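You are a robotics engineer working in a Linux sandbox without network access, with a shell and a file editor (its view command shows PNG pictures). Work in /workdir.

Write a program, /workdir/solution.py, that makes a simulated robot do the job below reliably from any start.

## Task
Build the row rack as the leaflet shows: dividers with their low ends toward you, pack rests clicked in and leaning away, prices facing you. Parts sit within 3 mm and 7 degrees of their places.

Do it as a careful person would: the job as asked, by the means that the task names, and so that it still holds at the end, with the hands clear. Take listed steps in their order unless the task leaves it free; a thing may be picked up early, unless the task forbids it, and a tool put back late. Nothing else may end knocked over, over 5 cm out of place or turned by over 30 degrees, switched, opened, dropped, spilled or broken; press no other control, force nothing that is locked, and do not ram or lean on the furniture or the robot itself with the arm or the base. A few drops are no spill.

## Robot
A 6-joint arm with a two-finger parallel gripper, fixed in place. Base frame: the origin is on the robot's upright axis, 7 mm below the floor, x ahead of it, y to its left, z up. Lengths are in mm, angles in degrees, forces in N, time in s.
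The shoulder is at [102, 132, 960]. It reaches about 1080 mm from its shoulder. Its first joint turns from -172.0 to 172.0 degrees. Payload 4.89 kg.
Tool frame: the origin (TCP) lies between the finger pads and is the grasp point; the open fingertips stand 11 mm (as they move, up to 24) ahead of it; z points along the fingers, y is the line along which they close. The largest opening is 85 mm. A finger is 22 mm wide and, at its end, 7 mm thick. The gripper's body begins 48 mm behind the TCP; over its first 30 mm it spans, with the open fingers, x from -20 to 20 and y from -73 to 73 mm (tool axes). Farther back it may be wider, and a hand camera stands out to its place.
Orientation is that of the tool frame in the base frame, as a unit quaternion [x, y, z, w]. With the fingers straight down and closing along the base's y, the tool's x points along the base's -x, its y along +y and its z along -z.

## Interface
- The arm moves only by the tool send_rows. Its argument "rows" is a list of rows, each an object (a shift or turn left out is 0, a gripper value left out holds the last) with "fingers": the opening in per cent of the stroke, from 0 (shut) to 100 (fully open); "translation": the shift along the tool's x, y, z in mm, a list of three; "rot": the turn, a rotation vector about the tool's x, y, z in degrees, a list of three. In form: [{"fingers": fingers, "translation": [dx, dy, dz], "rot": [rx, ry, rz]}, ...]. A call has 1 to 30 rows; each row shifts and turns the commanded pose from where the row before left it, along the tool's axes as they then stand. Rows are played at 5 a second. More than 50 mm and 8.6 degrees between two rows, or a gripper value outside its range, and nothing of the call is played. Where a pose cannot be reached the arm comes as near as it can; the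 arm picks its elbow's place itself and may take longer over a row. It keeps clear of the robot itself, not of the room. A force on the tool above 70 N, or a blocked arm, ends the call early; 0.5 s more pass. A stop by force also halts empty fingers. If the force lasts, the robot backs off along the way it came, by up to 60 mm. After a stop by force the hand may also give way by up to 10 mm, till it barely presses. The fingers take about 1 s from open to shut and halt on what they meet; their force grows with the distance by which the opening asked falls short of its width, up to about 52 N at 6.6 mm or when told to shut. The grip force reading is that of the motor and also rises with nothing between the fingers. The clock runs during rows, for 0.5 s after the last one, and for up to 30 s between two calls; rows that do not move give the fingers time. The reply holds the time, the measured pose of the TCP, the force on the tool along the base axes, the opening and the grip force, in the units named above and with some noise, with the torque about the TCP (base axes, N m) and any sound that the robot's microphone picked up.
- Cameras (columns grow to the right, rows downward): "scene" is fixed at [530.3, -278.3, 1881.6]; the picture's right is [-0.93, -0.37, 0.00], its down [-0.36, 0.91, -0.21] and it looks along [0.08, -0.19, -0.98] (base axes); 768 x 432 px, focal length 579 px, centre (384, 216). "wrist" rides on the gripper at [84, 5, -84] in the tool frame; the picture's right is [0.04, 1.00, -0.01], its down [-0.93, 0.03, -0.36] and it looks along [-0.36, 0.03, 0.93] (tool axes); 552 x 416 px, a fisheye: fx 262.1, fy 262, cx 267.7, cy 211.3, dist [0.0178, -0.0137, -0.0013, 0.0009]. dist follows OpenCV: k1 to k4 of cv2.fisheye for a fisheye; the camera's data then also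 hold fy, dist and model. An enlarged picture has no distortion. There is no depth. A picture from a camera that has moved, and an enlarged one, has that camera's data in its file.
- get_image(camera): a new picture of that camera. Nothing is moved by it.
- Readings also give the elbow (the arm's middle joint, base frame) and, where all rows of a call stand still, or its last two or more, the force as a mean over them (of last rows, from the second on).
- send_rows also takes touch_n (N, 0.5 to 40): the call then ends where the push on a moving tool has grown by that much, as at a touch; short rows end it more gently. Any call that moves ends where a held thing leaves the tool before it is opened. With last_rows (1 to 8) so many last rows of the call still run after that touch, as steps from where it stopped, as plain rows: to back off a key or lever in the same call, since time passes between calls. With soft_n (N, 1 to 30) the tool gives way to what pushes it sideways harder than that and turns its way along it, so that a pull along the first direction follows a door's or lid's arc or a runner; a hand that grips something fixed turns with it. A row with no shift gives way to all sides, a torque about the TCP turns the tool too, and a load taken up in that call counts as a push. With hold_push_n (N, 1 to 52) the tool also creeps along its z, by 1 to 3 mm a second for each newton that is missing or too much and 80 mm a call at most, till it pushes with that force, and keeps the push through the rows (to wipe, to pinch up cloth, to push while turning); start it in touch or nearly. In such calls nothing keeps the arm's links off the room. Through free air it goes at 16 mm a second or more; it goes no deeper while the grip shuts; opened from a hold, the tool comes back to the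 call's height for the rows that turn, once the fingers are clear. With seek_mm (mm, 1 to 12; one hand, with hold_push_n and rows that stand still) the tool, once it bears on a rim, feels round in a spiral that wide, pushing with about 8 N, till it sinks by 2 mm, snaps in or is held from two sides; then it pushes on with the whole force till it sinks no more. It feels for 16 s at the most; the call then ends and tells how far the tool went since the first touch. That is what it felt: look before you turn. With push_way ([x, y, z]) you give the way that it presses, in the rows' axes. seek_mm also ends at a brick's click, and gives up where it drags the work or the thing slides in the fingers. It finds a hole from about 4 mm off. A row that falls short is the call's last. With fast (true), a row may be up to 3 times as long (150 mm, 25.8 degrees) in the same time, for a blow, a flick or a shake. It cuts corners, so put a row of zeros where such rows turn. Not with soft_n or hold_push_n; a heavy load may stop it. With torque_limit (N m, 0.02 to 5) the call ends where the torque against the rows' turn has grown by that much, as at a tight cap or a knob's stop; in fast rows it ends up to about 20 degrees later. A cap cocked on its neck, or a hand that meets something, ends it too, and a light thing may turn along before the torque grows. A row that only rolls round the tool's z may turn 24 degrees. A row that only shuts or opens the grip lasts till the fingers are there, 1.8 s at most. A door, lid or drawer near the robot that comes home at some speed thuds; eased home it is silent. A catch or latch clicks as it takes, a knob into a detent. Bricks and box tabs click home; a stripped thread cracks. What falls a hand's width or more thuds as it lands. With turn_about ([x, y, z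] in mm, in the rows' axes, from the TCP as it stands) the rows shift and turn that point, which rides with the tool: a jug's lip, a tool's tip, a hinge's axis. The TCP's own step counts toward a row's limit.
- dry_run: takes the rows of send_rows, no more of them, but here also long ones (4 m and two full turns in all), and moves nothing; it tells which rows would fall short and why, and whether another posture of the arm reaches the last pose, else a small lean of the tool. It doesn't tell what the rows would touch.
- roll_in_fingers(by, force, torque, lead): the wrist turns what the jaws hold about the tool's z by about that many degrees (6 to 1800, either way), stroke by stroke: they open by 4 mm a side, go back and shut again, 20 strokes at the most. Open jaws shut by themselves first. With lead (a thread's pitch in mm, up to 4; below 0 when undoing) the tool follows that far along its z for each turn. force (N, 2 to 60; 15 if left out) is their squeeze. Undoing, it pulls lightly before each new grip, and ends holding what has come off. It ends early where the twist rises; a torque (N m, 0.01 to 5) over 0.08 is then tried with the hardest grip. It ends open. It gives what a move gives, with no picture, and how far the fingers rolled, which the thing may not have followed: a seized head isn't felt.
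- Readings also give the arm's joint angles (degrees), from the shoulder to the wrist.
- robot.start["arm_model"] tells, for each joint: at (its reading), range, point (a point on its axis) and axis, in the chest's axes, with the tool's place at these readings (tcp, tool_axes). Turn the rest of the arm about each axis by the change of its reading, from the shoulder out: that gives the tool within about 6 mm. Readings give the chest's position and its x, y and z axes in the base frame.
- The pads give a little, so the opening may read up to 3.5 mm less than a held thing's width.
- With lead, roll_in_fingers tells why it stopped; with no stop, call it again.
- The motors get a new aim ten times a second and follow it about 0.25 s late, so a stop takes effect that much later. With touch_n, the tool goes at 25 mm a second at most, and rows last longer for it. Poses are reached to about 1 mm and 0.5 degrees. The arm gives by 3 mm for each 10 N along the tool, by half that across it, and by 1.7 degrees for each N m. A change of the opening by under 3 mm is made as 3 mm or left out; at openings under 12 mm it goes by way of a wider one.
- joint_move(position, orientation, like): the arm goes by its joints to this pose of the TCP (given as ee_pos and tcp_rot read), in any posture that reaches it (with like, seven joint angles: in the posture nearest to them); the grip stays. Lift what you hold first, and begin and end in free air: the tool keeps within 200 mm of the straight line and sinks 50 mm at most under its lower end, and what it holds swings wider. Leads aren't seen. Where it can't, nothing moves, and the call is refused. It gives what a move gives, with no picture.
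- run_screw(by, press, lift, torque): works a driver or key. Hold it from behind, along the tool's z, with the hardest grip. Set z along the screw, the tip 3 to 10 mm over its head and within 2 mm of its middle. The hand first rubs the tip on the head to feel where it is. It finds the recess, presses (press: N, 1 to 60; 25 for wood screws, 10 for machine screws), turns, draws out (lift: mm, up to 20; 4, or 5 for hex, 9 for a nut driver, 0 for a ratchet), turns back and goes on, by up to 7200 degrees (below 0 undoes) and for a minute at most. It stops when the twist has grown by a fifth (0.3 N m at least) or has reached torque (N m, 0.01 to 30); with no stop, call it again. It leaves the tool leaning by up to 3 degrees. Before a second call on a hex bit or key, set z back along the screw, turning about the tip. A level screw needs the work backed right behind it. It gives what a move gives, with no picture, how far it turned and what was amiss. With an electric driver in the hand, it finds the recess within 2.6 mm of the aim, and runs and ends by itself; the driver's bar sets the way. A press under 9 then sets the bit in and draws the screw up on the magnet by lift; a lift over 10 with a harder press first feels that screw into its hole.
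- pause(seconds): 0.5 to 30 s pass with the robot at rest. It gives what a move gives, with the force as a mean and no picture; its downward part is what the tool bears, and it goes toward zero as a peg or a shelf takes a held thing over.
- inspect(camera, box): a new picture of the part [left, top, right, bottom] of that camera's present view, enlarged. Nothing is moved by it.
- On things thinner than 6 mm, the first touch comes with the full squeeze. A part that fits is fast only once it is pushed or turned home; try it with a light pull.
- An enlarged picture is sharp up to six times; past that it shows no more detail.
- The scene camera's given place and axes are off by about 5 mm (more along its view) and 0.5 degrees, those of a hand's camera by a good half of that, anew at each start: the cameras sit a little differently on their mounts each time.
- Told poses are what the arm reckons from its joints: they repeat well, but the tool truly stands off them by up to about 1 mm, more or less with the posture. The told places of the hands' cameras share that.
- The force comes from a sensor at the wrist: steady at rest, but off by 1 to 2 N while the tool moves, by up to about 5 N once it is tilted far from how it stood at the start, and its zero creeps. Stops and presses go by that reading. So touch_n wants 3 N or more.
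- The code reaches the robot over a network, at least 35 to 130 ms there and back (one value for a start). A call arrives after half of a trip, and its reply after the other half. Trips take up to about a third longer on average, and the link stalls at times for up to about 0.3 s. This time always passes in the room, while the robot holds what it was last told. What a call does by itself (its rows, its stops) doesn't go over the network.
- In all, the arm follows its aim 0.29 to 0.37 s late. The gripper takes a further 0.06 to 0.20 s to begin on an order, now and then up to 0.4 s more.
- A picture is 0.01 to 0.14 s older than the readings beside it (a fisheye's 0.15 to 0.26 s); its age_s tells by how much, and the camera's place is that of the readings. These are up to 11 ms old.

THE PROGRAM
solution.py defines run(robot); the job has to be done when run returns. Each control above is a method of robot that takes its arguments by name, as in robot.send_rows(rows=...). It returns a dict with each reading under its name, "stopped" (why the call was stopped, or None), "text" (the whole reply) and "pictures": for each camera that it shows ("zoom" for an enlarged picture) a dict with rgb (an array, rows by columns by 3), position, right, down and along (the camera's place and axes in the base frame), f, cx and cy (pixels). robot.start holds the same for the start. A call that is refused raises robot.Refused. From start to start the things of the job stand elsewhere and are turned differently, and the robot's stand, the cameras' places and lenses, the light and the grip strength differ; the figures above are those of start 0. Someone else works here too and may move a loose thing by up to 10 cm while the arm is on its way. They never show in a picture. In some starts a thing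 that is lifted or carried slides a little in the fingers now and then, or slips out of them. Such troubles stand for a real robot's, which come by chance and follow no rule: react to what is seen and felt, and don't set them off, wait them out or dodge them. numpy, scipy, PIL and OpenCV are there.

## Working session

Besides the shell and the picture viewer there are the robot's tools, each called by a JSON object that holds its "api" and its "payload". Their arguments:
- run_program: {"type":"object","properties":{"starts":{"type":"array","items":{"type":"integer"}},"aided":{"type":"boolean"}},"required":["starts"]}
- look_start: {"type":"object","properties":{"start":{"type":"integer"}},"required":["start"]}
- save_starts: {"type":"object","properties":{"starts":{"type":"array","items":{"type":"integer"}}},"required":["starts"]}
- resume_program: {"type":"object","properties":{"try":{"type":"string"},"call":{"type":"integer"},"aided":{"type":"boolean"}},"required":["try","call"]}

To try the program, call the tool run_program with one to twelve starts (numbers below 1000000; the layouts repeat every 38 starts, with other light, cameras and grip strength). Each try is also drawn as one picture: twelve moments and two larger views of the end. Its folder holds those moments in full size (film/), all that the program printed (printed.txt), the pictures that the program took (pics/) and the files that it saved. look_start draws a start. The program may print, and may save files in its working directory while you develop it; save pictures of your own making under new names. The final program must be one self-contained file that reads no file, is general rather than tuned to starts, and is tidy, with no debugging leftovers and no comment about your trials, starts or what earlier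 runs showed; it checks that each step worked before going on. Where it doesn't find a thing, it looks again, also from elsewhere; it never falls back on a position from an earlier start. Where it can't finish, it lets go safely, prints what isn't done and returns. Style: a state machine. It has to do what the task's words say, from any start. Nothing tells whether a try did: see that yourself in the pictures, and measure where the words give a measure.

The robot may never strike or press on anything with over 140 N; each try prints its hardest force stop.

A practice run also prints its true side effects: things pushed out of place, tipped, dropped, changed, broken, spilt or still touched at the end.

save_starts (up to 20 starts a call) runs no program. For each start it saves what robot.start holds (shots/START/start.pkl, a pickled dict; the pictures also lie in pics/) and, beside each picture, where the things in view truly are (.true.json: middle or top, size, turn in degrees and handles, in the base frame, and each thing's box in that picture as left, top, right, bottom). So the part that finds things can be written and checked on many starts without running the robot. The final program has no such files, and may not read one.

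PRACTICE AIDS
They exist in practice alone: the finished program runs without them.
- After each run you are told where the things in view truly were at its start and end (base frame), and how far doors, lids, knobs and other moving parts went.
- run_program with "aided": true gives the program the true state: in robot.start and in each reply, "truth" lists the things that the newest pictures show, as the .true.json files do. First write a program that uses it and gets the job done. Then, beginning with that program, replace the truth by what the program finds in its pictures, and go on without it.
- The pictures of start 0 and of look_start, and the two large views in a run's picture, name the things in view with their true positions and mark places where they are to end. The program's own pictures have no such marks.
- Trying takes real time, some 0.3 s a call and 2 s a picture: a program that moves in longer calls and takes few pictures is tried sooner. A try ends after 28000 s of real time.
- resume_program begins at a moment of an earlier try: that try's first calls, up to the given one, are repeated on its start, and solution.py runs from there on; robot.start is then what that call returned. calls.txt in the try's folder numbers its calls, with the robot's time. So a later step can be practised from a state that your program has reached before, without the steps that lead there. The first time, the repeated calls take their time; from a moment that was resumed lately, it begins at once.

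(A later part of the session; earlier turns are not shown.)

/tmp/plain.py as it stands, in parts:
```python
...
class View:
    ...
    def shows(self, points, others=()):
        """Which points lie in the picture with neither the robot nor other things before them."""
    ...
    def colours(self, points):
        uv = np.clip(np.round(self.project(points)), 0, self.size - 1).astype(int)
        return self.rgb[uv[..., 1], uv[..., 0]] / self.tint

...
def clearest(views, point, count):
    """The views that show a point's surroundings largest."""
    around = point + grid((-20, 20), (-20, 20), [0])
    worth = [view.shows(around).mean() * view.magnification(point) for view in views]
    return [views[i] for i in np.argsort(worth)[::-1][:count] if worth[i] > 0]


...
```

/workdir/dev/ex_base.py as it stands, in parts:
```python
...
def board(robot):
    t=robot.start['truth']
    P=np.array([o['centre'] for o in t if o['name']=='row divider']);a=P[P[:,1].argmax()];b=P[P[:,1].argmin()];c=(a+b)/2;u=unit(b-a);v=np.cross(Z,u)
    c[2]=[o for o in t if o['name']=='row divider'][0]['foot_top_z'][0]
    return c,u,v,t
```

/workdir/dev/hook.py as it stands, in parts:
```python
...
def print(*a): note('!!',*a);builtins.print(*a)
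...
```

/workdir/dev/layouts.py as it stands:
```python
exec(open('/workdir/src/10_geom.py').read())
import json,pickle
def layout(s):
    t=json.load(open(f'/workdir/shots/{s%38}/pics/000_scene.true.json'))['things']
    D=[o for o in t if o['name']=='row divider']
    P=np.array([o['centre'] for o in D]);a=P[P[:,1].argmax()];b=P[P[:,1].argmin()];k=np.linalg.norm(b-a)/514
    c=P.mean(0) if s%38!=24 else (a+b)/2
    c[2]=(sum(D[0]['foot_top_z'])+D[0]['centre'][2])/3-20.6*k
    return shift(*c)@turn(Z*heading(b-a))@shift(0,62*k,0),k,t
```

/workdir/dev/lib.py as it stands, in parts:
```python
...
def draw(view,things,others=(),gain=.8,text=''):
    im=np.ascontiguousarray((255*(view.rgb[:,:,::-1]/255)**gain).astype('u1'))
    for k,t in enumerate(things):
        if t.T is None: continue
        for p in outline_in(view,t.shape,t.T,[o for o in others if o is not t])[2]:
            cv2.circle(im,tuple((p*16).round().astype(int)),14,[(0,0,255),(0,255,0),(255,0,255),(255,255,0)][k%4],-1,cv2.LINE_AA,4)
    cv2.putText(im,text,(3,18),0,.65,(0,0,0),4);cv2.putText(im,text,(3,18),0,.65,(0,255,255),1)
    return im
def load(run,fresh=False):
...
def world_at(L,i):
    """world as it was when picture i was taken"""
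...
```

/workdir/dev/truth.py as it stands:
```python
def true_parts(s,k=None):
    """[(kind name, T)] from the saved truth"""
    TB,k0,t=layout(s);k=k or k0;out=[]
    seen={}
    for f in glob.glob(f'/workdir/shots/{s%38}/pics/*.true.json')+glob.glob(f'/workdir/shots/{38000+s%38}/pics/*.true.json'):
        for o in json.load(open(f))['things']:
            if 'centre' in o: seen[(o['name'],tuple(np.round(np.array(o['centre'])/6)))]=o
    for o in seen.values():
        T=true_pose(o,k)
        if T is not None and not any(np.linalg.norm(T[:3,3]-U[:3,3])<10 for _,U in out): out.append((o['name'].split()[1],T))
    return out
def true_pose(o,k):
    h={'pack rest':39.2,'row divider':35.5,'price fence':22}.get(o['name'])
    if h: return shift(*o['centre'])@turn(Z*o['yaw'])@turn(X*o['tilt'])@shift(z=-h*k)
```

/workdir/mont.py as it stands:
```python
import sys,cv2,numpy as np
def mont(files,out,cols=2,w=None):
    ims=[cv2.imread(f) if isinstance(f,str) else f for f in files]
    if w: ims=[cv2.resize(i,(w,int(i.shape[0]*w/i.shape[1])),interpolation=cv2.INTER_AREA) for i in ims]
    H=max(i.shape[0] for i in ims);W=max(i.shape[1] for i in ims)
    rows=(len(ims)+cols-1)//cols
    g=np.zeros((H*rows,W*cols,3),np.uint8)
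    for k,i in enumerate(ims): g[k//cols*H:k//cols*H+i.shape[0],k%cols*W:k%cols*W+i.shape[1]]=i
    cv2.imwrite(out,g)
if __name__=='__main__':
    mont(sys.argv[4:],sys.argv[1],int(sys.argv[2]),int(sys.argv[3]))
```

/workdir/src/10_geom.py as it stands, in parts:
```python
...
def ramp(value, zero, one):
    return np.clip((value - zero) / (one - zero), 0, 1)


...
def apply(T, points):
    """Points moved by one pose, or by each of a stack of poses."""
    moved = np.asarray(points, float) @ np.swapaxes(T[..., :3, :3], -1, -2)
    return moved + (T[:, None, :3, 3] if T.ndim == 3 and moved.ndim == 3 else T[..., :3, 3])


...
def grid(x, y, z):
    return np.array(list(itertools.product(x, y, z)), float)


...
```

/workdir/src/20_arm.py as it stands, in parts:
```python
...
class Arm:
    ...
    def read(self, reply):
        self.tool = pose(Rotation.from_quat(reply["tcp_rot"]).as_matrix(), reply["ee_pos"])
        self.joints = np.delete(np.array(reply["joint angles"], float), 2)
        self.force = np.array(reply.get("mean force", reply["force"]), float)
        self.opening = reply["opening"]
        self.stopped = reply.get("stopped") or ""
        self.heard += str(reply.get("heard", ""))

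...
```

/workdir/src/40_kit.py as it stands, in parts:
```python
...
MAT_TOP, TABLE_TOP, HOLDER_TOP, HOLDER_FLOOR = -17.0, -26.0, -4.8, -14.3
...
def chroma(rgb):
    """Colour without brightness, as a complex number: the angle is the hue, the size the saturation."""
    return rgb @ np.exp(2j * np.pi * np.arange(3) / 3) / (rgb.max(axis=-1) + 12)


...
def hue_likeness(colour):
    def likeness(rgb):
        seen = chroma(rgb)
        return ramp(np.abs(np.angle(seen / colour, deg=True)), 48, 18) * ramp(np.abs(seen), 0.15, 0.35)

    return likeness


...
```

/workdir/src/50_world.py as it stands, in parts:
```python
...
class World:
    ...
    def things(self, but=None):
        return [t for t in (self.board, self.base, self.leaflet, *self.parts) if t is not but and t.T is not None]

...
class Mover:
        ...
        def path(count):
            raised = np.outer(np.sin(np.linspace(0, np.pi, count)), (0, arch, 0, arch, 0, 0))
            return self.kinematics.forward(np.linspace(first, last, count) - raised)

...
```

```bash
cd /workdir && cat src/40_kit.py; grep -n "chroma" src/*.py | head -20; cat dev/rep.py dev/cases.py dev/smoke.py
```

```text
# --------------------------------------------------------------------------- the kit
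# Sizes at scale 1. The base's and the board's frames lie at the middle of the base's top as the kit is laid out:
# x to the right, y away from the builder. A part's frame lies at the middle of its foot, with z up when it is fitted.

PITCH = 101.15
PLATE = 3.9
SLOT_DEPTH = 10.0
MAT_TOP, TABLE_TOP, HOLDER_TOP, HOLDER_FLOOR = -17.0, -26.0, -4.8, -14.3
DIVIDER_SLOTS = [((i - 1.5) * PITCH, 3.25) for i in range(4)]
FENCE_SLOTS = [((i - 1) * PITCH, -51.75) for i in range(3)]
SOCKETS = [((i - 1) * PITCH, 18.5) for i in range(3)]
REST_HOLDERS = [(233.7, -152.5), (233.7, 62.0), (-233.7, 62.0)]
DIVIDER_HOLDERS = [(side * 233.7 + step, -61.9) for side in (-1, 1) for step in (-23.85, 23.85)]
FENCE_HOLDERS = [((i - 1) * 119.2, -143.3) for i in range(3)]
TABLE = (-470.0, -420.0), (700.0, 270.0)
LEAFLET_FOOT, LEAFLET_SLOPE, LEAFLET_SIZE = (0.0, 135.0, -20.0), 60.0, (420.0, 305.0)
DRAWN_FENCES = [[(x + 32.2 * i, 69 - 8 * i, 0) for x in (-173.5, -39.5)] for i in range(3)]   # in its last drawings


def base_shape(scale):
    holes = [(DIVIDER_SLOTS, 4.4, 95.7), (FENCE_SLOTS, 88.6, 4.4), (SOCKETS, 19.4, 13.5)]
    return Shape([block(0, 0, 324.4, 126.2, (MAT_TOP, 0))],
                 [rim(*at, length, width, 0) for places, length, width in holes for at in places], 3.0, scale)


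def board_shape(scale):
    solids = [block(0, -33.5, 591, 295.6, (TABLE_TOP, MAT_TOP)), block(*FENCE_HOLDERS[1], 352.4, 21, (MAT_TOP, -2.2))]
    solids += [block(side * 233.7, -61.9, 76.3, 114.1, (MAT_TOP, -1.1)) for side in (-1, 1)]
    solids += [block(*at, 42, 34.2, (MAT_TOP, HOLDER_TOP)) for at in REST_HOLDERS]
    return Shape(solids, [rim(*at, 19.6, 13.8, HOLDER_TOP) for at in REST_HOLDERS], 4.0, scale)


def leaflet_shape(width, scale, backing=40.0):
    return Shape([block(0, LEAFLET_SIZE[1] / 2, width, LEAFLET_SIZE[1], (-backing, 0))], (), 6.0, scale)


def plate_shape(corners, scale):
    return Shape([[(x, y, z) for x, z in rounded(corners) for y in (-PLATE / 2, PLATE / 2)]], (), 2.5, scale)


def brightness(rgb):
    return ramp(rgb.min(axis=-1), 60, 170)


def anything(rgb):
    return np.full(rgb.shape[:-1], UNSEEN)


def chroma(rgb):
    """Colour without brightness, as a complex number: the angle is the hue, the size the saturation."""
    return rgb @ np.exp(2j * np.pi * np.arange(3) / 3) / (rgb.max(axis=-1) + 12)


def paperiness(rgb):
    return ramp(rgb.min(axis=-1), 40, 80) * ramp(np.abs(chroma(rgb)), 0.16, 0.08)


def greyness(rgb):
    """Grey, but neither glaring white like the base nor greenish like the board."""
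    colour = chroma(rgb)
    green = np.real(colour / np.exp(2.4j))
    return ramp(rgb.min(axis=-1), 240, 200) * ramp(np.abs(colour), 0.3, 0.15) * ramp(green, 0.09, 0.045)


def blackness(rgb):
    return ramp(rgb.max(axis=-1), 150, 50) * greyness(rgb)


def hue_likeness(colour):
    def likeness(rgb):
        seen = chroma(rgb)
        return ramp(np.abs(np.angle(seen / colour, deg=True)), 48, 18) * ramp(np.abs(seen), 0.15, 0.35)

    return likeness


class Kind:
    """A kind of part: its shape, the ways it lies on a flat top, and the ways to grip it."""

    def __init__(self, name, shape, arm):
        self.name, self.shape, self.arm = name, shape, arm
        self.probes = np.vstack([shape.corners, shape.points[::6]])
        box = zip(shape.corners.min(axis=0), shape.corners.max(axis=0))
        lattice = grid(*(np.linspace(low, high, int((high - low) / 4.5) + 2) for low, high in box))
        self.bulk = np.vstack([shape.corners, lattice[shape.distance(lattice) < 0.1]])
        self.centre = self.bulk.mean(axis=0)
        self.grips = np.zeros((0, 4, 4))   # tool poses in the part's frame
        self.widths, self.costs, self.by_edges = np.zeros(0), np.zeros(0), np.zeros(0, bool)
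        self.lying = []
        self.look_alikes = [np.eye(4)]   # turned like this, the part looks much the same

    def lies_on(self, *sides):
        """Notes the poses in which the part lies on those faces of its hull that look most nearly to the sides."""
        faces = ConvexHull(self.shape.corners).equations
        for side in sides:
            down = faces[np.argmax(faces[:, :3] @ side), :3]
            T = inverse(frame(unit(np.cross(down, Z if abs(down[2]) < 0.9 else Y)), -down, self.shape.middle))
            self.lying.append(shift(z=-apply(T, self.shape.corners)[:, 2].min()) @ T)

    def lies(self, T):
        """Whether a part at pose T lies rather than stands."""
        return max((T @ inverse(lying))[2, 2] for lying in self.lying) > 0.8

    def add_grips(self, closing, width, way, anchors, depths, swing, cost=0.0, by_edges=False):
        """Adds grips that come in along a way, or swung off it, and reach some depth past an anchor point."""
        scale = self.shape.scale
        hand, pad = self.arm.hand(scale * width + CLEARANCE), grid(range(-10, 11, 2), [0], range(-30, 0))
        found = []
        for anchor, depth, angle, side in itertools.product(anchors, depths, range(-swing, swing + 1, 8), (-1, 1)):
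            z, tilt = apply(turn(closing * angle), unit(way)), np.radians(abs(angle))
            tip = scale * np.array(anchor) + z * (scale * depth - PAD / 2 * np.sin(tilt)) / np.cos(tilt)
            if by_edges:   # only the foremost corners of the pads touch the part
                tip = scale * np.array(anchor) + way * depth + np.cross(closing, z) * np.sign(angle) * PAD / 2
            at_tip = frame(np.cross(side * closing, z), z, tip)
            grip = at_tip @ shift(z=-tip_ahead(scale * width))
            area = 2 * np.sum(self.shape.distance(apply(at_tip, pad)) < 0)
            if (by_edges or area >= 100) and hand.shape.distance(apply(inverse(grip), self.probes)).min() > 2:
                found.append((grip, scale * width, cost + 40 * ramp(area, 420, 60) ** 2, by_edges))
        old = (self.grips, self.widths, self.costs, self.by_edges)
        self.grips, self.widths, self.costs, self.by_edges = (np.concatenate(pair) for pair in zip(old, zip(*found)))


def rest_kind(scale, arm):
    """A wedge that leans toward +y, on a foot with a tenon under it."""
    wedge = [(x, y, z) for x in (-16.75, 16.75) for y, z in ((-11.8, 17.6), (11.8, 17.6), (14.8, 78.3), (6.9, 78.3))]
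    tenon = np.vstack([block(0, 0, 19, 13.3, (1.9, 10)), block(0, 0, 17, 11.3, [0.4])])
    kind = Kind("pack rest", Shape([wedge, block(0, 0, 33.6, 29.8, (10, 17.6)), tenon], (), 2.0, scale), arm)
    front, back = unit((0, -0.94, 0.33)), unit((0, 1, 0.02))
    kind.lies_on(front, back, X, -X)
    kind.look_alikes.append(half_turn((0, 0.15, 1), (0, -2.5, 0)))
    for way in (front, back):
        kind.add_grips(X, 33.6, way, [(0, 2.5, 38), (0, 4.5, 47)], (6.5, 4), 72)
        kind.add_grips(X, 33.6, way, [(0, 0, 16), (0, 1.5, 28)], (7, 3, 0, -3, -6), 56, 5)
    kind.add_grips(X, 33.6, -Z, [(0, 4, 55)], (13,), 40)
    for way in (X, -X):
        kind.add_grips(unit((0, 1, -0.16)), 20, way, [(0, 3.8, 46)], (10,), 64, 40)
    return kind


def divider_kind(scale, arm):
    """A plate whose low end is at -x."""
    outline = [(-47.6, 0, 0), (47.6, 0, 0), (47.6, 71, 7.5), (19, 71, 15), (-47.6, 33.8, 3.5)]
    kind = Kind("divider", plate_shape(outline, scale), arm)
    kind.lies_on(Y, -Y)
    kind.look_alikes += [turn(Z * 180), half_turn((1, 0, 0.26), (-47.6, 0, 15.8))]
    kind.add_grips(Y, PLATE, -Z, [(-8, 0, 42), (8, 0, 50), (28, 0, 56)], (11, 4), 56)
    kind.add_grips(Y, PLATE, Z, [(0, 0, 12), (28, 0, 12)], (9,), 48, 15)
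    kind.add_grips(Y, PLATE, X, [(-36, 0, 13)], (10, 4), 56, 15)
    kind.add_grips(Y, PLATE, -X, [(36, 0, 13), (36, 0, 54)], (10, 4), 56, 15)
    for way in (Y, -Y):
        kind.add_grips(Z, 71, way, [(31, 0, 35.5)], (1.2,), 48, 40, True)
    return kind


def fence_kind(scale, arm):
    """A plate whose price is on the face at -y."""
    kind = Kind("fence", plate_shape([(-43.6, 0, 0), (43.6, 0, 0), (43.6, 44, 5), (-43.6, 44, 5)], scale), arm)
    kind.lies_on(Y, -Y)
    kind.add_grips(Y, PLATE, -Z, [(0, 0, 33)], (10, 4), 48)
    kind.add_grips(Y, PLATE, -Z, [(-26, 0, 33), (26, 0, 33)], (10, 4), 56, 8)
    for side in (-1, 1):
        kind.add_grips(Y, PLATE, -side * X, [(32 * side, 0, 12), (32 * side, 0, 31)], (10, 4), 56, 15)
    for way in (Y, -Y):
        kind.add_grips(Z, 44, way, [(-27, 0, 22), (27, 0, 22)], (1.2,), 48, 40, True)
    return kind
src/40_kit.py:51:def chroma(rgb):
src/40_kit.py:57:    return ramp(rgb.min(axis=-1), 40, 80) * ramp(np.abs(chroma(rgb)), 0.16, 0.08)
src/40_kit.py:62:    colour = chroma(rgb)
src/40_kit.py:73:        seen = chroma(rgb)
src/65_find.py:66:        inks = [chroma(view.colours(patch)) - chroma(view.colours(patch + to_paper)).mean()
src/65_find.py:150:    return sum(np.mean(shown * (1 - 2 * ramp(np.abs(chroma(rgb)), 0.17, 0.3))) for rgb, shown in fronts)
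def rep(f,a,b):
    import glob
    f=glob.glob(f'/workdir/src/{f}*')[0] if f[0].isdigit() else f
    s=open(f).read();assert s.count(a)==1,(s.count(a),a);open(f,'w').write(s.replace(a,b))
exec(open('/workdir/dev/lib.py').read())
ims=[]
for a in sys.argv[1:]:
    run,i=a.split(':');i=int(i);L=load(run);w,p=world_at(L,i);k=w.parts.index(p);w=world_at(L,i+3)[0];p=w.parts[k];t=w.terrain();B=inverse(w.board.T)
    print(a,p.kind.name,'centre',apply(B@p.T,p.kind.centre).round(),'normal',(B@p.T)[:3,1])
    ims.append(cv2.resize(draw(L['view'](i),[p],gain=.7,text=a),(330,330)))
    h=t.levels[0];c=t.cells(apply(t.into,p.middle));h=np.pad(h,100,mode='edge')[c[0]:c[0]+200,c[1]:c[1]+200]
    ims.append(cv2.resize(cv2.applyColorMap(np.clip((h.T[::-1]+30)*4,0,255).astype('u1'),cv2.COLORMAP_TURBO),(330,330),interpolation=0))
mont(ims,'/tmp/m.png',4)
# runs the built solution.py offline on a logged world with a perfect robot and stubbed vision
import sys,os
exec(open('/workdir/dev/lib.py').read())
run_,i=sys.argv[1].split(':');L=load(run_);i=int(i);os.makedirs('/tmp/smoke',exist_ok=True);os.chdir('/tmp/smoke')
exec(compile(open('/workdir/solution.py').read(),'solution.py','exec'))
class R:
    Refused=type('Refused',(Exception,),{})
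    def __init__(s): s.start=L['start'];s.T=L['log'][i]['tool'];s.o=85;s.t=0
    def dry_run(s,rows): return dict(text='')
    def send_rows(s,rows,**k):
        assert 1<=len(rows)<=30;json.dumps([rows,k]);T0=s.T;stop=None
        for r in rows:
            assert np.linalg.norm(r.get('translation',[0]))<=50 and np.linalg.norm(r.get('rot',[0]))<=8.6
            s.T=s.T@twist([*r.get('translation',(0,0,0)),*r.get('rot',(0,0,0))])
            if 'fingers' in r:
                o=r['fingers']*.85;s.o=(o+12 if o>0 else 3.9) if o<s.o and len(rows)==1 else o
        if 'touch_n' in k and s.T[2,3]<T0[2,3] and k['touch_n']!=8 and (b.mover.load or k['touch_n']==4): stop='touch';s.T=shift(z=6)@s.T
        s.t+=len(rows)/5+.5
        return dict(t=s.t,text='',stopped=stop,ee_pos=s.T[:3,3],tcp_rot=Rotation.from_matrix(s.T[:3,:3]).as_quat(),force=[0,0,0],opening=s.o,heard='snap' if 'hold_push_n' in k else '',**{'joint angles':np.insert(b.arm.kinematics.solve(s.T[None])[0][0],2,0)})
r=R();hooked='Spy' in globals();b=Builder(Spy(r) if hooked else r)
if hooked: B[0]=b
b.arm.read(r.send_rows([STILL]));b.arm.aim=b.arm.tool;L['arm']=b.arm
b.world=b.mover.world=world_at(L,i)[0]
for p in b.world.parts[:3]: p.clicked=bool(p.home)
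class V: index=0;eye=np.zeros(3)
b.eyes.zoom=lambda *a:V
still_there=track_host=lambda *a:True
measure_load=fit_load=lambda v,m,*a:Match(.9,m.load.T)
look_closely=lambda m,e,p,g:Match(.9,g,[])
best_match=lambda v,w,p,g:Match(.9,g[1],[])
find_hosts=lambda *a:None
turn_by_price=lambda v,w,p:setattr(p,"price_seen",True)
candidates_near=lambda m,e,p,s:[m.world.terrain().settled(p.kind,shift(*s)@shift(z=100)@p.kind.lying[0])]
b.survey=lambda:State.CHOOSE
b.run()
```

```bash
cd /workdir && cat > dev/t_hue.py <<'E'
exec(open('/workdir/dev/lib.py').read())
for d in sorted(sum((glob.glob(f'/workdir/runs/{r}_*') for r in sys.argv[1:]),[])):
    try: L=load(os.path.basename(d))
    except Exception as e: print(d,e);continue
    log=L['log'];i0=next(i for i,e in enumerate(log) if e['tag']=='locate');w,_=world_at(L,i0)
    views=[L['view'](i) for i,e in enumerate(log) if e['tag']=='stock'][:-4:3]
    out=[]
    def stat(pts,oth,like=None):
        res=[]
        for v in clearest(views,pts.mean(axis=0),6):
            s=v.shows(pts,oth)
            if s.sum()>5:
                rgb=v.colours(pts[s]);c=chroma(rgb)
                if like is not None: c=c[like(rgb)>.5]
                if len(c)>3: res.append(complex(np.median(c.real),np.median(c.imag)))
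        res=np.array(res)
        return '-' if not len(res) else '%4.0f..%4.0f/%.2f..%.2f'%(np.angle(res,1).min(),np.angle(res,1).max(),abs(res).min(),abs(res).max())
    for p,c in zip(w.parts[7:],L['colours']):
        out.append('[%4.0f] '%np.angle(c,1)+('-' if p.T is None else stat(apply(p.T,.85*p.shape.points+.15*p.shape.middle),w.things(p),p.likeness)))
    wood=stat(apply(w.board.T,w.scale*grid(range(-245,-220,4),range(-100,-20,6),[-1])),w.parts and [p for p in w.parts if p.T is not None])
    table=stat(apply(w.board.T,w.scale*grid(range(-200,0,10),range(-300,-220,10),[-26])),[])
    mat=stat(apply(w.board.T,w.scale*grid(range(-150,150,10),range(-120,-80,10),[-17])),[])
    print(os.path.basename(d)[9:],' '.join(out),'wood',wood,'table',table,'mat',mat,flush=True)
E
python dev/t_hue.py 042 040 039
```

```text
114000 [-143] -156..-153/0.37..0.46 [  60]   44..  47/0.50..0.60 [ 148]  117.. 124/0.36..0.44 wood   35..  38/0.30..0.38 table   32..  33/0.32..0.36 mat -177.. 178/0.11..0.12
114003 [-163] -155..-153/0.37..0.45 [  50]   44..  48/0.50..0.62 [ 109]  108.. 114/0.35..0.42 wood   34..  35/0.35..0.41 table   32..  33/0.24..0.28 mat  156.. 159/0.10..0.11
114006 [-162] -160..-156/0.32..0.47 [  46]   41..  44/0.45..0.58 [ 109]   99.. 104/0.31..0.44 wood   32..  35/0.27..0.36 table   19..  21/0.31..0.34 mat  161.. 162/0.08..0.09
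114008 [-153] -157..-154/0.35..0.40 [  56]   44..  48/0.50..0.57 [ 111]  101.. 112/0.33..0.39 wood   29..  31/0.23..0.29 table   28..  30/0.30..0.35 mat  157.. 161/0.07..0.08
114010 [-161] -146..-143/0.31..0.42 [  50]   51..  54/0.53..0.64 [ 120]  115.. 125/0.30..0.35 wood   33..  34/0.27..0.31 table   42..  43/0.33..0.36 mat  147.. 163/0.08..0.09
114012 [-136] -151..-145/0.36..0.46 [  49]   47..  50/0.51..0.69 [ 118]  113.. 120/0.32..0.35 wood   26..  28/0.27..0.34 table   39..  41/0.38..0.41 mat  153.. 159/0.08..0.08
114013 [-167] -152..-148/0.28..0.39 [  47]   42..  48/0.51..0.60 [ 107]  109.. 116/0.32..0.35 wood   33..  35/0.28..0.37 table   23..  25/0.33..0.37 mat  163.. 167/0.08..0.08
114014 [-161] -147..-146/0.45..0.50 [  50]   51..  53/0.63..0.80 [ 101]  110.. 124/0.34..0.47 wood   29..  30/0.33..0.41 table   40..  42/0.40..0.44 mat  139.. 142/0.09..0.09
114015 [-149] -156..-151/0.29..0.37 [  52]   44..  49/0.39..0.48 [ 122]  101.. 118/0.28..0.32 wood   35..  36/0.31..0.36 table   32..  34/0.33..0.36 mat  168.. 171/0.10..0.10
114016 [-160] -151..-147/0.35..0.47 [  49]   46..  54/0.50..0.67 [ 113]  113.. 126/0.33..0.39 wood   32..  33/0.26..0.31 table   24..  26/0.31..0.35 mat  168.. 171/0.08..0.09
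114017 [-158] -146..-144/0.37..0.45 [  49]   52..  54/0.49..0.59 [ 116]  123.. 127/0.28..0.37 wood   37..  39/0.25..0.33 table   24..  25/0.30..0.32 mat  172.. 178/0.08..0.08
114023 [-146] -149..-147/0.36..0.40 [  54]   48..  54/0.42..0.58 [ 115]  117.. 124/0.27..0.36 wood   34..  35/0.26..0.31 table   40..  41/0.30..0.34 mat  158.. 160/0.07..0.08
114020 [-161] -154..-152/0.34..0.40 [  52]   46..  48/0.49..0.54 [ 118]  111.. 118/0.33..0.35 wood   32..  34/0.25..0.31 table   35..  37/0.35..0.38 mat  160.. 162/0.07..0.07
114022 [-162] -150..-148/0.38..0.47 [  49]   48..  51/0.54..0.67 [ 108]  113.. 121/0.33..0.42 wood   25..  26/0.26..0.31 table   37..  39/0.33..0.37 mat  142.. 145/0.08..0.08
114025 [-160] -152..-150/0.35..0.43 [  50]   49..  51/0.46..0.54 [ 109]  118.. 123/0.31..0.34 wood   36..  37/0.27..0.34 table   23..  24/0.24..0.26 mat  171.. 175/0.08..0.09
114026 [-163] -154..-151/0.34..0.46 [  42]   45..  47/0.51..0.60 [ 102]  106.. 121/0.33..0.41 wood   24..  26/0.26..0.29 table   41..  42/0.27..0.29 mat  151.. 169/0.07..0.09
114027 [-153] -151..-148/0.38..0.46 [  55]   49..  52/0.54..0.71 [ 120]   99.. 119/0.36..0.42 wood   37..  38/0.27..0.34 table   43..  44/0.31..0.35 mat  167.. 169/0.08..0.09
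114028 [-162] -152..-149/0.40..0.50 [  50]   48..  50/0.52..0.63 [ 115]  118.. 127/0.35..0.42 wood   29..  29/0.28..0.33 table   26..  27/0.29..0.31 mat  151.. 155/0.08..0.09
114029 [-152] -152..-148/0.38..0.44 [  46]   48..  50/0.52..0.67 [ 119]  110.. 121/0.33..0.42 wood   37..  39/0.32..0.40 table   33..  34/0.29..0.32 mat  167.. 174/0.09..0.11
114031 [-152] -159..-156/0.35..0.40 [  52]   33..  53/0.27..0.57 [ 111]  107.. 111/0.33..0.39 wood   29..  30/0.21..0.28 table   46..  47/0.32..0.35 mat  148.. 158/0.07..0.07
114032 [-166] -148..-146/0.32..0.39 [  46]   48..  55/0.45..0.48 [ 105]  111.. 124/0.28..0.33 wood   25..  27/0.23..0.27 table   46..  47/0.33..0.36 mat  149.. 151/0.06..0.07
114033 [-157] -158..-155/0.35..0.46 [  60]   43..  45/0.44..0.55 [ 120]  104.. 117/0.31..0.37 wood   35..  36/0.32..0.40 table   29..  31/0.29..0.32 mat  168.. 172/0.11..0.11
114035 [-155] -147..-144/0.34..0.43 [  55]   49..  53/0.41..0.56 [ 115]  113.. 126/0.27..0.35 wood   24..  25/0.22..0.27 table   39..  40/0.25..0.28 mat  148.. 153/0.07..0.07
114037 [-142] -147..-145/0.38..0.44 [  51]   51..  55/0.43..0.57 [ 115]  122.. 127/0.29..0.38 wood   29..  32/0.25..0.31 table   19..  21/0.27..0.31 mat  162.. 166/0.07..0.08
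152001 [-154] -155..-150/0.31..0.46 [  40]   45..  49/0.46..0.61 [ 109]   94.. 115/0.33..0.41 wood   24..  25/0.27..0.34 table   21..  22/0.31..0.34 mat  140.. 151/0.08..0.10
152002 [-151] -153..-148/0.39..0.49 [  46]   47..  49/0.51..0.68 [ 114]  104.. 120/0.35..0.45 wood   28..  30/0.31..0.35 table   26..  28/0.34..0.38 mat  151.. 156/0.09..0.10
152004 [-147] -148..-145/0.36..0.46 [  50]   52..  55/0.55..0.72 [ 126]  121.. 125/0.31..0.41 wood   27..  28/0.26..0.33 table   43..  44/0.30..0.33 mat  146.. 149/0.07..0.08
152005 [-152] -159..-154/0.36..0.49 [  42]   43..  49/0.49..0.66 [ 107]   99.. 114/0.40..0.44 wood   35..  37/0.30..0.40 table   27..  29/0.25..0.27 mat  160.. 164/0.09..0.10
152009 [-148] -161..-159/0.32..0.40 [  47]   41..  42/0.43..0.52 [ 122]  102.. 111/0.29..0.38 wood   35..  37/0.31..0.36 table   34..  36/0.29..0.32 mat  164.. 166/0.09..0.10
152011 [-148] -151..-148/0.34..0.43 [  49]   50..  52/0.43..0.59 [ 119]  118.. 124/0.29..0.37 wood   36..  37/0.27..0.32 table   32..  33/0.27..0.29 mat  169.. 173/0.09..0.09
152018 [-153] -157..-149/0.30..0.46 [  41]   50..  52/0.42..0.63 [ 115]  117.. 123/0.29..0.40 wood   27..  29/0.23..0.27 table   44..  45/0.33..0.37 mat  150.. 156/0.07..0.07
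152019 [-144] -150..-146/0.36..0.46 [  51]   47..  52/0.51..0.67 [ 123]  114.. 126/0.32..0.40 wood   25..  27/0.30..0.37 table   23..  24/0.27..0.29 mat  140.. 144/0.08..0.09
152021 [-150] -160..-154/0.33..0.44 [  45]   42..  49/0.50..0.55 [ 125]  107.. 113/0.32..0.41 wood   30..  31/0.31..0.37 table   43..  44/0.28..0.32 mat  160.. 164/0.10..0.11
152030 [-154] -161..-158/0.35..0.43 [  44]   43..  45/0.42..0.54 [ 126]  109.. 112/0.32..0.42 wood   27..  28/0.23..0.29 table   44..  44/0.33..0.37 mat  153.. 157/0.07..0.09
152031 [-149] -152..-147/0.33..0.47 [  47]   49..  56/0.54..0.69 [ 110]  109.. 123/0.33..0.41 wood   35..  36/0.27..0.34 table   37..  40/0.34..0.39 mat  164.. 174/0.08..0.09
152034 [-153] -151..-147/0.36..0.43 [  43]   49..  52/0.48..0.60 [ 113]  115.. 123/0.29..0.37 wood   27..  27/0.32..0.39 table   41..  43/0.38..0.41 mat  135.. 138/0.09..0.10
```

```bash
cd /workdir && grep -n "def kit_parts" -A22 src/*.py | cut -d- -f3- ; ls runs | awk -F_ '{print $1}' | uniq -c | tr '\n' ' '; ls runs/*/log.pkl | wc -l; df -h /workdir | tail -1; cat > dev/t_yl.py <<'E'
# list pictures where the yellow fence lies
exec(open('/workdir/dev/lib.py').read())
for d in sorted(glob.glob('/workdir/runs/*/log.pkl')):
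    try: L=pickle.load(open(d,'rb'))
    except Exception: continue
    out=[];last=None
    for i,e in enumerate(L['log']):
        if not e.get('world') or len(e['world'][2])<10: continue
        T=e['world'][2][8]
        if e['part']==8 and e['tag']=='search' and last!='search': out.append('S%d'%i)
        if T is not None and e['part']==8 and abs(T[2,1])>.8 and e['tag']=='take': out.append(i)
        last=e['tag']
    if out: print(d.split('/')[-2],out,flush=True)
E
python dev/t_yl.py
```

```text
src/70_plan.py:29:def kit_parts(world, arm, colours):
    """The parts, with the places where each may sit, in the order of the leaflet's steps."""
    def homes(holes, yaw):
        return [Place(world.base, (*at, -SLOT_DEPTH), turn(Z * yaw), SLOT_DEPTH) for at in holes]

    rest, divider, fence = (kind(world.scale, arm) for kind in (rest_kind, divider_kind, fence_kind))
    sockets, slots = homes(SOCKETS, 0), homes(DIVIDER_SLOTS, 90)
    return [*(Part(rest, blackness, sockets) for _ in sockets), *(Part(divider, greyness, slots) for _ in slots),
            *(Part(fence, hue_likeness(colour), [home]) for colour, home in zip(colours, homes(FENCE_SLOTS, 0)))]


def stopovers(world, kind):
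    """Groups of places to put a part down on its way; from each group it can go on to an earlier one."""
    board, flips = world.board, [np.eye(4), turn(Z * 180)]
    if kind.name == "pack rest":
        groups = [[Place(board, (*at, HOLDER_TOP - SLOT_DEPTH), flip, SLOT_DEPTH)
                   for at in REST_HOLDERS for flip in flips],
                  [Place(world.base, (*at, -SLOT_DEPTH), flips[1], SLOT_DEPTH) for at in SOCKETS]]
    else:
        slots = [(at, flip @ turn(Z * 90)) for at in DIVIDER_HOLDERS for flip in flips]
        slots += [(at, flip) for at in FENCE_HOLDERS for flip in flips if kind.name == "fence"]
        half = kind.shape.corners[:, 0].max()
        ends = [shift(-7, 0, half) @ turn(-Y * 90)] if kind.name == "divider" else [
      1 016       8 022       8 023       2 024       2 025      12 028      12 029      12 030       2 031      12 032      12 033       1 034       1 035      10 037      12 038      12 039      12 040       4 041      12 042 139
/dev/vda        252G   18G   64G  22% /Traceback (most recent call last):
  File "/workdir/dev/t_yl.py", line 7, in <module>
    for i,e in enumerate(L['log']):
                         ~^^^^^^^
TypeError: list indices must be integers or slices, not str
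```

```bash
cd /workdir && sed -i 's/    out=\[\];last=None/    if not isinstance(L,dict): continue\n    out=[];last=None/' dev/t_yl.py && python dev/t_yl.py
```

```text
033_start76000 ['S213', 254, 258, 268, 272, 282, 286, 290, 294, 298, 302, 312, 319]
033_start76016 ['S210', 'S231', 'S282']
033_start76027 ['S290', 'S308', 320]
033_start76036 ['S255']
033_start76037 ['S143', 155]
037_start76020 ['S403', 415, 'S424', 445]
037_start76037 ['S218', 230]
040_start114031 ['S337', 366, 'S374', 398]
042_start152001 ['S160', 175, 'S179', 'S194', 'S215', 227, 'S231', 'S255', 273, 'S277', 289, 'S296', 317, 321, 'S325', 337, 344, 'S348', 360, 'S364', 385, 'S389', 401, 'S405']
```

```bash
cd /workdir && cat > dev/t_wood.py <<'E'
exec(open('/workdir/dev/lib.py').read())
def woods_of(L):
    log=L['log'];i0=next(i for i,e in enumerate(log) if e['tag']=='locate');w,_=world_at(L,i0)
    views=[L['view'](i) for i,e in enumerate(log) if e['tag']=='stock'][:-4:3]
    out=[]
    for pts in (np.vstack([grid(range(-8,9,4),range(-40,41,8),[-1.1])+(s*233.7,-61.9,0) for s in(-1,1)]),grid(range(-300,301,30),range(-340,-219,30),[TABLE_TOP])):
        pts=apply(w.board.T,w.scale*pts);c=np.concatenate([chroma(v.colours(pts[v.shows(pts)])) for v in views])
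        out.append(complex(np.median(c.real),np.median(c.imag)))
    return out
if __name__=='__main__':
  ims=[]
  for a in sys.argv[1:]:
    run,ii=a.split(':');L=load(run);W=woods_of(L);print(a,np.angle(W,1),np.abs(W),np.angle(L['colours'],1))
    for i in map(int,ii.split(',')):
        v=L['view'](i);rgb=v.rgb/v.tint;c=chroma(rgb);old=hue_likeness(L['colours'][1])(rgb)
        d=np.min([np.abs(c-k) for k in W],axis=0);new=old*ramp(d,.06,.14)
        ims+=[cv2.resize(x,(290,290),interpolation=cv2.INTER_AREA) for x in (draw(v,[],text=a[4:]+' %d'%i),cv2.cvtColor((255*new).astype('u1'),cv2.COLOR_GRAY2BGR))]
  mont(ims,'/tmp/m.png',6)
E
python dev/t_wood.py 042_start152001:157,179,188 033_start76000:213,251 033_start76016:210,282 033_start76027:308,317 033_start76036:255 033_start76037:143,152 037_start76020:403,412 037_start76037:218,227 040_start114031:337,363
```

```text
042_start152001:157,179,188 [24.43 20.61] [0.26 0.33] [-153.7    40.2   109.32]
033_start76000:213,251 [33.75 45.49] [0.14 0.32] [-143.2    54.46  131.63]
033_start76016:210,282 [35.11 32.92] [0.13 0.29] [-156.56   52.33  126.26]
033_start76027:308,317 [34.34 34.09] [0.26 0.41] [-161.26   47.16  107.97]
033_start76036:255 [35.27 36.6 ] [0.18 0.32] [-151.61   57.78  131.25]
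033_start76037:143,152 [30.34 38.12] [0.16 0.4 ] [-155.07   50.31  111.18]
037_start76020:403,412 [32.53 28.96] [0.26 0.34] [-138.02   55.36  136.23]
037_start76037:218,227 [24.56 38.14] [0.21 0.4 ] [-150.08   50.29  109.8 ]
040_start114031:337,363 [30.07 46.05] [0.23 0.34] [-151.81   51.76  111.26]
```

View /tmp/m.png

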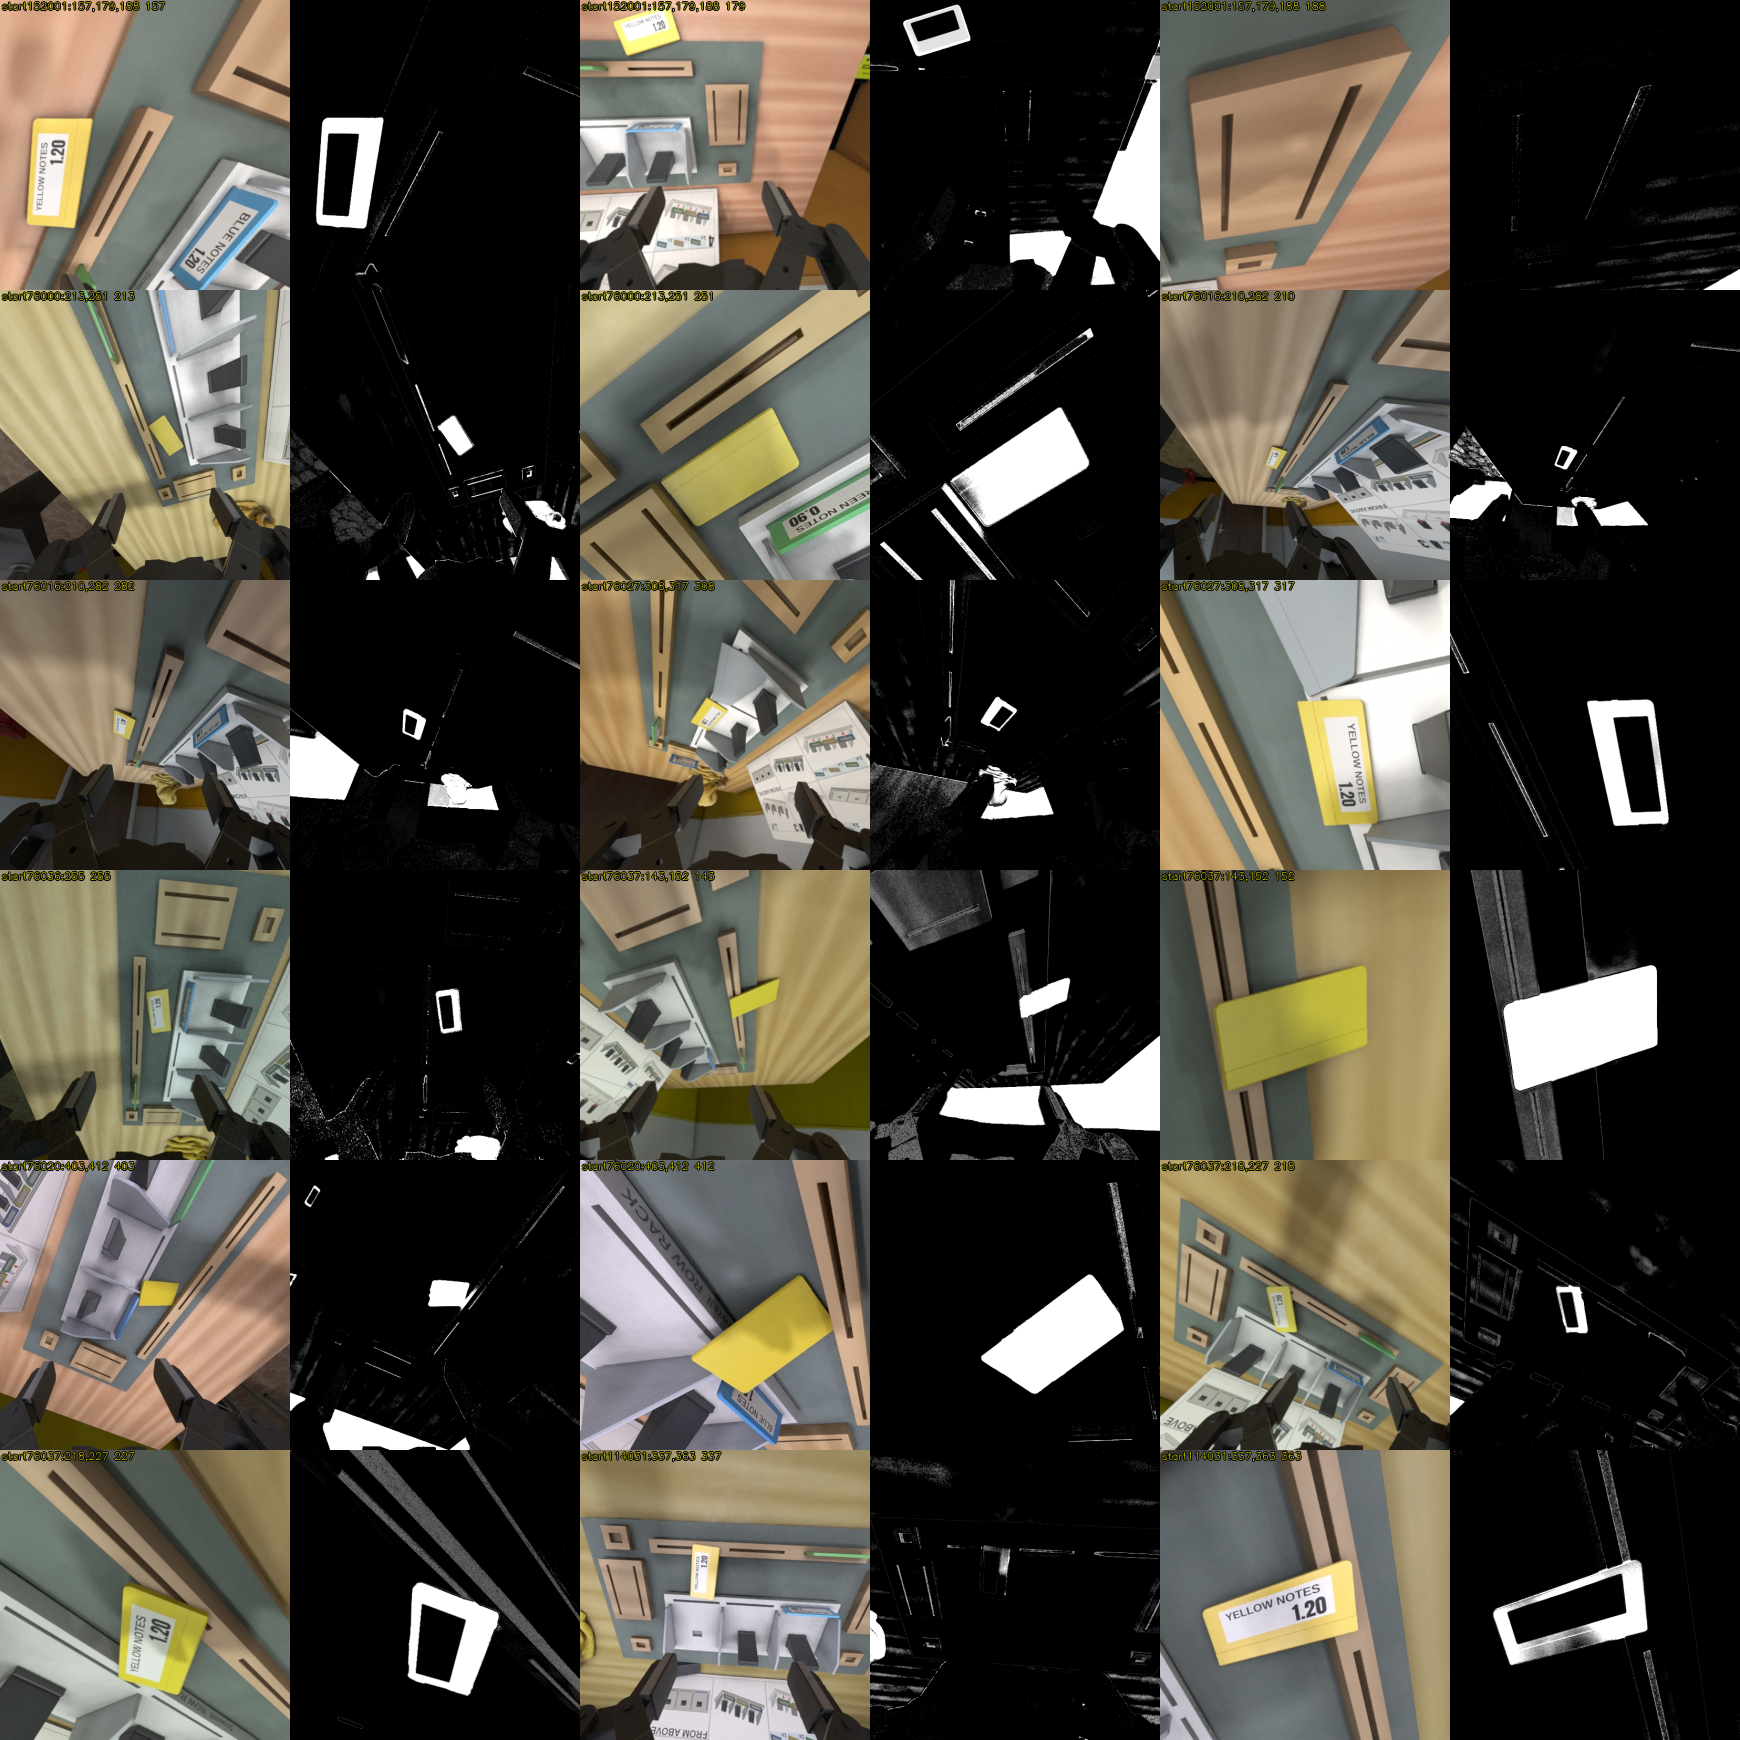

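```bash
cd /workdir && grep -n "likeness" src/80_handle.py src/85_room.py src/66_clutter.py src/60_survey.py; grep -n "wood" src/*.py; cat src/80_handle.py
```

```text
src/80_handle.py:59:    hits = search([view], part.shape, part.likeness, poses, disc(24, 1.5) @ tool[:3, [0, 2, 1]].T, 1.5, keep=4)


# --------------------------------------------------------------------------- taking a part and putting it down

SEATED = 5.5   # a part is in its hole once the hand is this near to where that would have it
PROBES = np.array([(0, 0), (0, -0.9), (0, 0.9), (0.9, 0), (-0.9, 0), (0, 0)])   # aims to try after meeting the rim


def still_there(view, world, part):
    """Whether a picture shows a part where it was measured."""
    others = world.things(part)
    T = refine([view], part.shape, part.T, (1, 1, 1, 1, 1, 1), (2, 1.5, 1), others)
    return support([view], part.shape, T, others) > 0.58 and gap(T, part.T)[0] < 4


def squared_up(held, grip):
    """A part's pose in the tool frame once the closing fingers have centred it and laid it against the pads."""
    off = held @ grip
    return shift(off[0, 3], 0, off[2, 3]) @ turn(Y * rotvec_of(off)[1]) @ inverse(grip)


def close_on(arm, kind, tool, grip):
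    """From the hover over a part: goes down to it by feel and grips it."""
    out, width, flat, free = way_out(tool), kind.widths[grip], kind.by_edges[grip], arm.force
    reach = (tip_ahead(arm.opening) - tip_ahead(width)) * (tool[:3, 2] @ out)   # the tips sink as they close
    if arm.line(shift(*-out * (reach + 3) * flat) @ tool, 4, touch_n=6):
        arm.ease(free)
        arm.nudge(out * (reach - (2 if flat else 0.4)))
        if (arm.tool[:3, 3] - tool[:3, 3]) @ out > (2.5 if flat else 4):
            raise Trouble("the fingers met something on the way to the part")
    arm.grip(max(width - 12, 0))
    if abs(arm.opening - width) > np.clip(0.17 * width, 1.5, 3.5):
        raise Trouble("the fingers did not close on the part")


def take(mover, part, tool, grip):
    """From the hover over a part: grips it and lifts it."""
    arm = mover.arm
    close_on(arm, part.kind, tool, grip)
    mover.load = Thing(part.shape, squared_up(inverse(arm.tool) @ part.T, part.kind.grips[grip]))
    part.T = None
    if arm.nudge(18 * Z, touch_n=15):
        part.T, mover.load = arm.tool @ mover.load.T, None
        raise Trouble("the part is stuck")


def fit_load(view, mover, guesses, slide, swivel):
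    """The best of some guesses at the held part's pose in the hand, made exact within the play that the pads leave."""
    tool, shape, closing = mover.arm.tool, mover.load.shape, np.abs(mover.load.T[1, :3])
    sigma = (*(0.2 + slide * (1 - closing)), *(0.2 + swivel * closing))
    fits = [refine([view], shape, tool @ held, sigma, (2, 1.5, 1, 0.7)) for held in guesses]
    return best_of(Match(support([view], shape, T, slack=0.5), inverse(tool) @ T) for T in fits)


def measure_load(view, mover, part, held):
    """Finds the held part's pose in the hand near a guess, in a picture from the present pose."""
    tool = mover.arm.tool
    poses = [tool @ turn(Y * angle) @ held for angle in range(-15, 16, 3)]
    hits = search([view], part.shape, part.likeness, poses, disc(24, 1.5) @ tool[:3, [0, 2, 1]].T, 1.5, keep=4)
    return fit_load(view, mover, [held, *(inverse(tool) @ T for _, T in hits)], 3, 3)


def show_load(mover, eyes, part):
    """Holds the part's side up to the scene camera and measures how it sits in the fingers."""
    arm, world, eye = mover.arm, mover.world, eyes.scene_camera[:3, 3]
    poses = np.array([world.on_board(x, -230, z) @ turn(Z * yaw) @ frame(X, -Z) @ turn(X * lean) @ shift(z=-30)
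                      for x, z, yaw in grid((-100, 50, 200), (60, 100, 150), range(0, 360, 15)) for lean in (-50, 50)])
    poses = poses[mover.airy(poses, arm.hand(arm.opening), world.terrain())]
    q, spare = arm.kinematics.solve(poses)
    sight = unit(eye - poses[:, :3, 3])
    links = np.linalg.norm(np.cross(arm.kinematics.spheres(q) - eye, sight[:, None]), axis=2).min(axis=1)
    cost = np.abs(q - arm.joints).max(axis=1) + 60 * ramp(spare, 8, 0) + 0.5 * poses[:, 2, 3]
    cost += 600 * ramp(np.abs(dot(sight, poses[:, :3, 1])), 0.8, 0.5) + 600 * ramp(links, 140, 60)
    mover.travel(poses[np.argsort(cost)[:6]])
    corners = apply(arm.tool @ mover.load.T, part.shape.corners)
    view = eyes.zoom("scene", corners, 25)
    from_afar, *twins = (measure_load(view, mover, part, held) for held in mover.load.T @ part.kind.look_alikes)
    if best_of(twins).score > from_afar.score + 0.15:
        from_afar = best_of(twins)
    if from_afar.score < 0.4:
        raise Trouble("it can't be seen how the part sits in the fingers")
    guesses = [shift(x) @ from_afar.T for x in (0, -1.5, 1.5)]   # the scene camera's own place is not exact
    mover.load.T = fit_load(eyes.zoom("wrist", corners, 25), mover, guesses, 1.5, 0).T


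def bring_over(mover, eyes, part, place):
    """Carries the part over a place and checks from there where the hole is and how the part sits in the fingers."""
    arm, load = mover.arm, mover.load
    mover.travel([shift(*place.up * (place.depth + 25)) @ place.T @ inverse(load.T)])
    if place.depth:
        view = eyes.zoom("wrist", apply(place.T, part.shape.corners), 50)
        if not track_host([view], mover, place.host, 12):
            find_hosts(mover, eyes)
            raise Trouble("the place has been moved")
    if part.kind.name == "pack rest":
        held = measure_load(eyes.zoom("wrist", apply(arm.tool @ load.T, part.shape.corners), 15), mover, part, load.T)
        if held.score > SEEN and max(gap(held.T, load.T)) > 3:
            show_load(mover, eyes, part)
            mover.travel([shift(*place.up * (place.depth + 25)) @ place.T @ inverse(load.T)])


def lower(mover, place):
    """Lowers the part onto its place, feeling for the hole if it meets the rim; tells whether it got there."""
    arm, seated = mover.arm, place.T @ inverse(mover.load.T)

    def height():
        return (arm.tool[:3, 3] - seated[:3, 3]) @ place.up

    arm.line(shift(*place.up * (place.depth + 22)) @ seated)
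    if not place.depth:
        arm.line(shift(*-6 * place.up) @ seated, 2.5, touch_n=4)
        return height() < 15
    for aside in PROBES @ place.host.T[:3, :2].T:
        if not arm.line(shift(*aside + place.up * (place.depth + 4)) @ seated, 4, settle=0, touch_n=8):
            arm.line(shift(*aside - 6 * place.up) @ seated, 2.5, touch_n=6)
        if abs(height() - place.depth - 0.5) > 2:
            break
    if SEATED < height() < place.depth + 2.5:
        arm.push(-place.up, 9, seek_mm=3)
    return -SEATED < height() < SEATED


def click_in(arm, place, free):
    """Presses a pack rest till it snaps in; tells whether it did, by the sound or else by a light pull."""
    for newtons in (20, 30, 40, 50):
        if "snap" not in arm.heard:
            arm.push(-place.up, newtons)
    arm.ease(free)
    if "snap" in arm.heard or arm.nudge(5 * place.up, 0.7, touch_n=5):
        return True
    arm.nudge(-7 * place.up, 2, touch_n=6)
    return False


def let_go(mover, part):
    """Opens the fingers and draws them clear of the part."""
    arm = mover.arm
    if mover.load:
        part.T, mover.load = arm.tool @ mover.load.T, None
    arm.grip(arm.opening + CLEARANCE)
    arm.nudge(HOVER * way_out(arm.tool), 10)
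    arm.settle_aim()


def set_aside(mover, part, attitude):
    """Puts the held part down on a free spot of the table, with the tool tilted as in a given pose."""
    arm, world, terrain = mover.arm, mover.world, mover.world.terrain()
    spots = [world.on_board(x, -260, TABLE_TOP)[:3, 3] for x in (100, 0, 200, -100, 300)]
    spots.sort(key=lambda spot: terrain.above(spot + disc(70, 5)).min() < -3)
    mover.travel([shift(*spot + 110 * Z) @ turn(Z * yaw) @ pose(attitude[:3, :3])
                  for spot in spots for yaw in (0, -45, 45, -90, 90)])
    arm.nudge(-110 * Z, 4, touch_n=4)
    let_go(mover, part)
```

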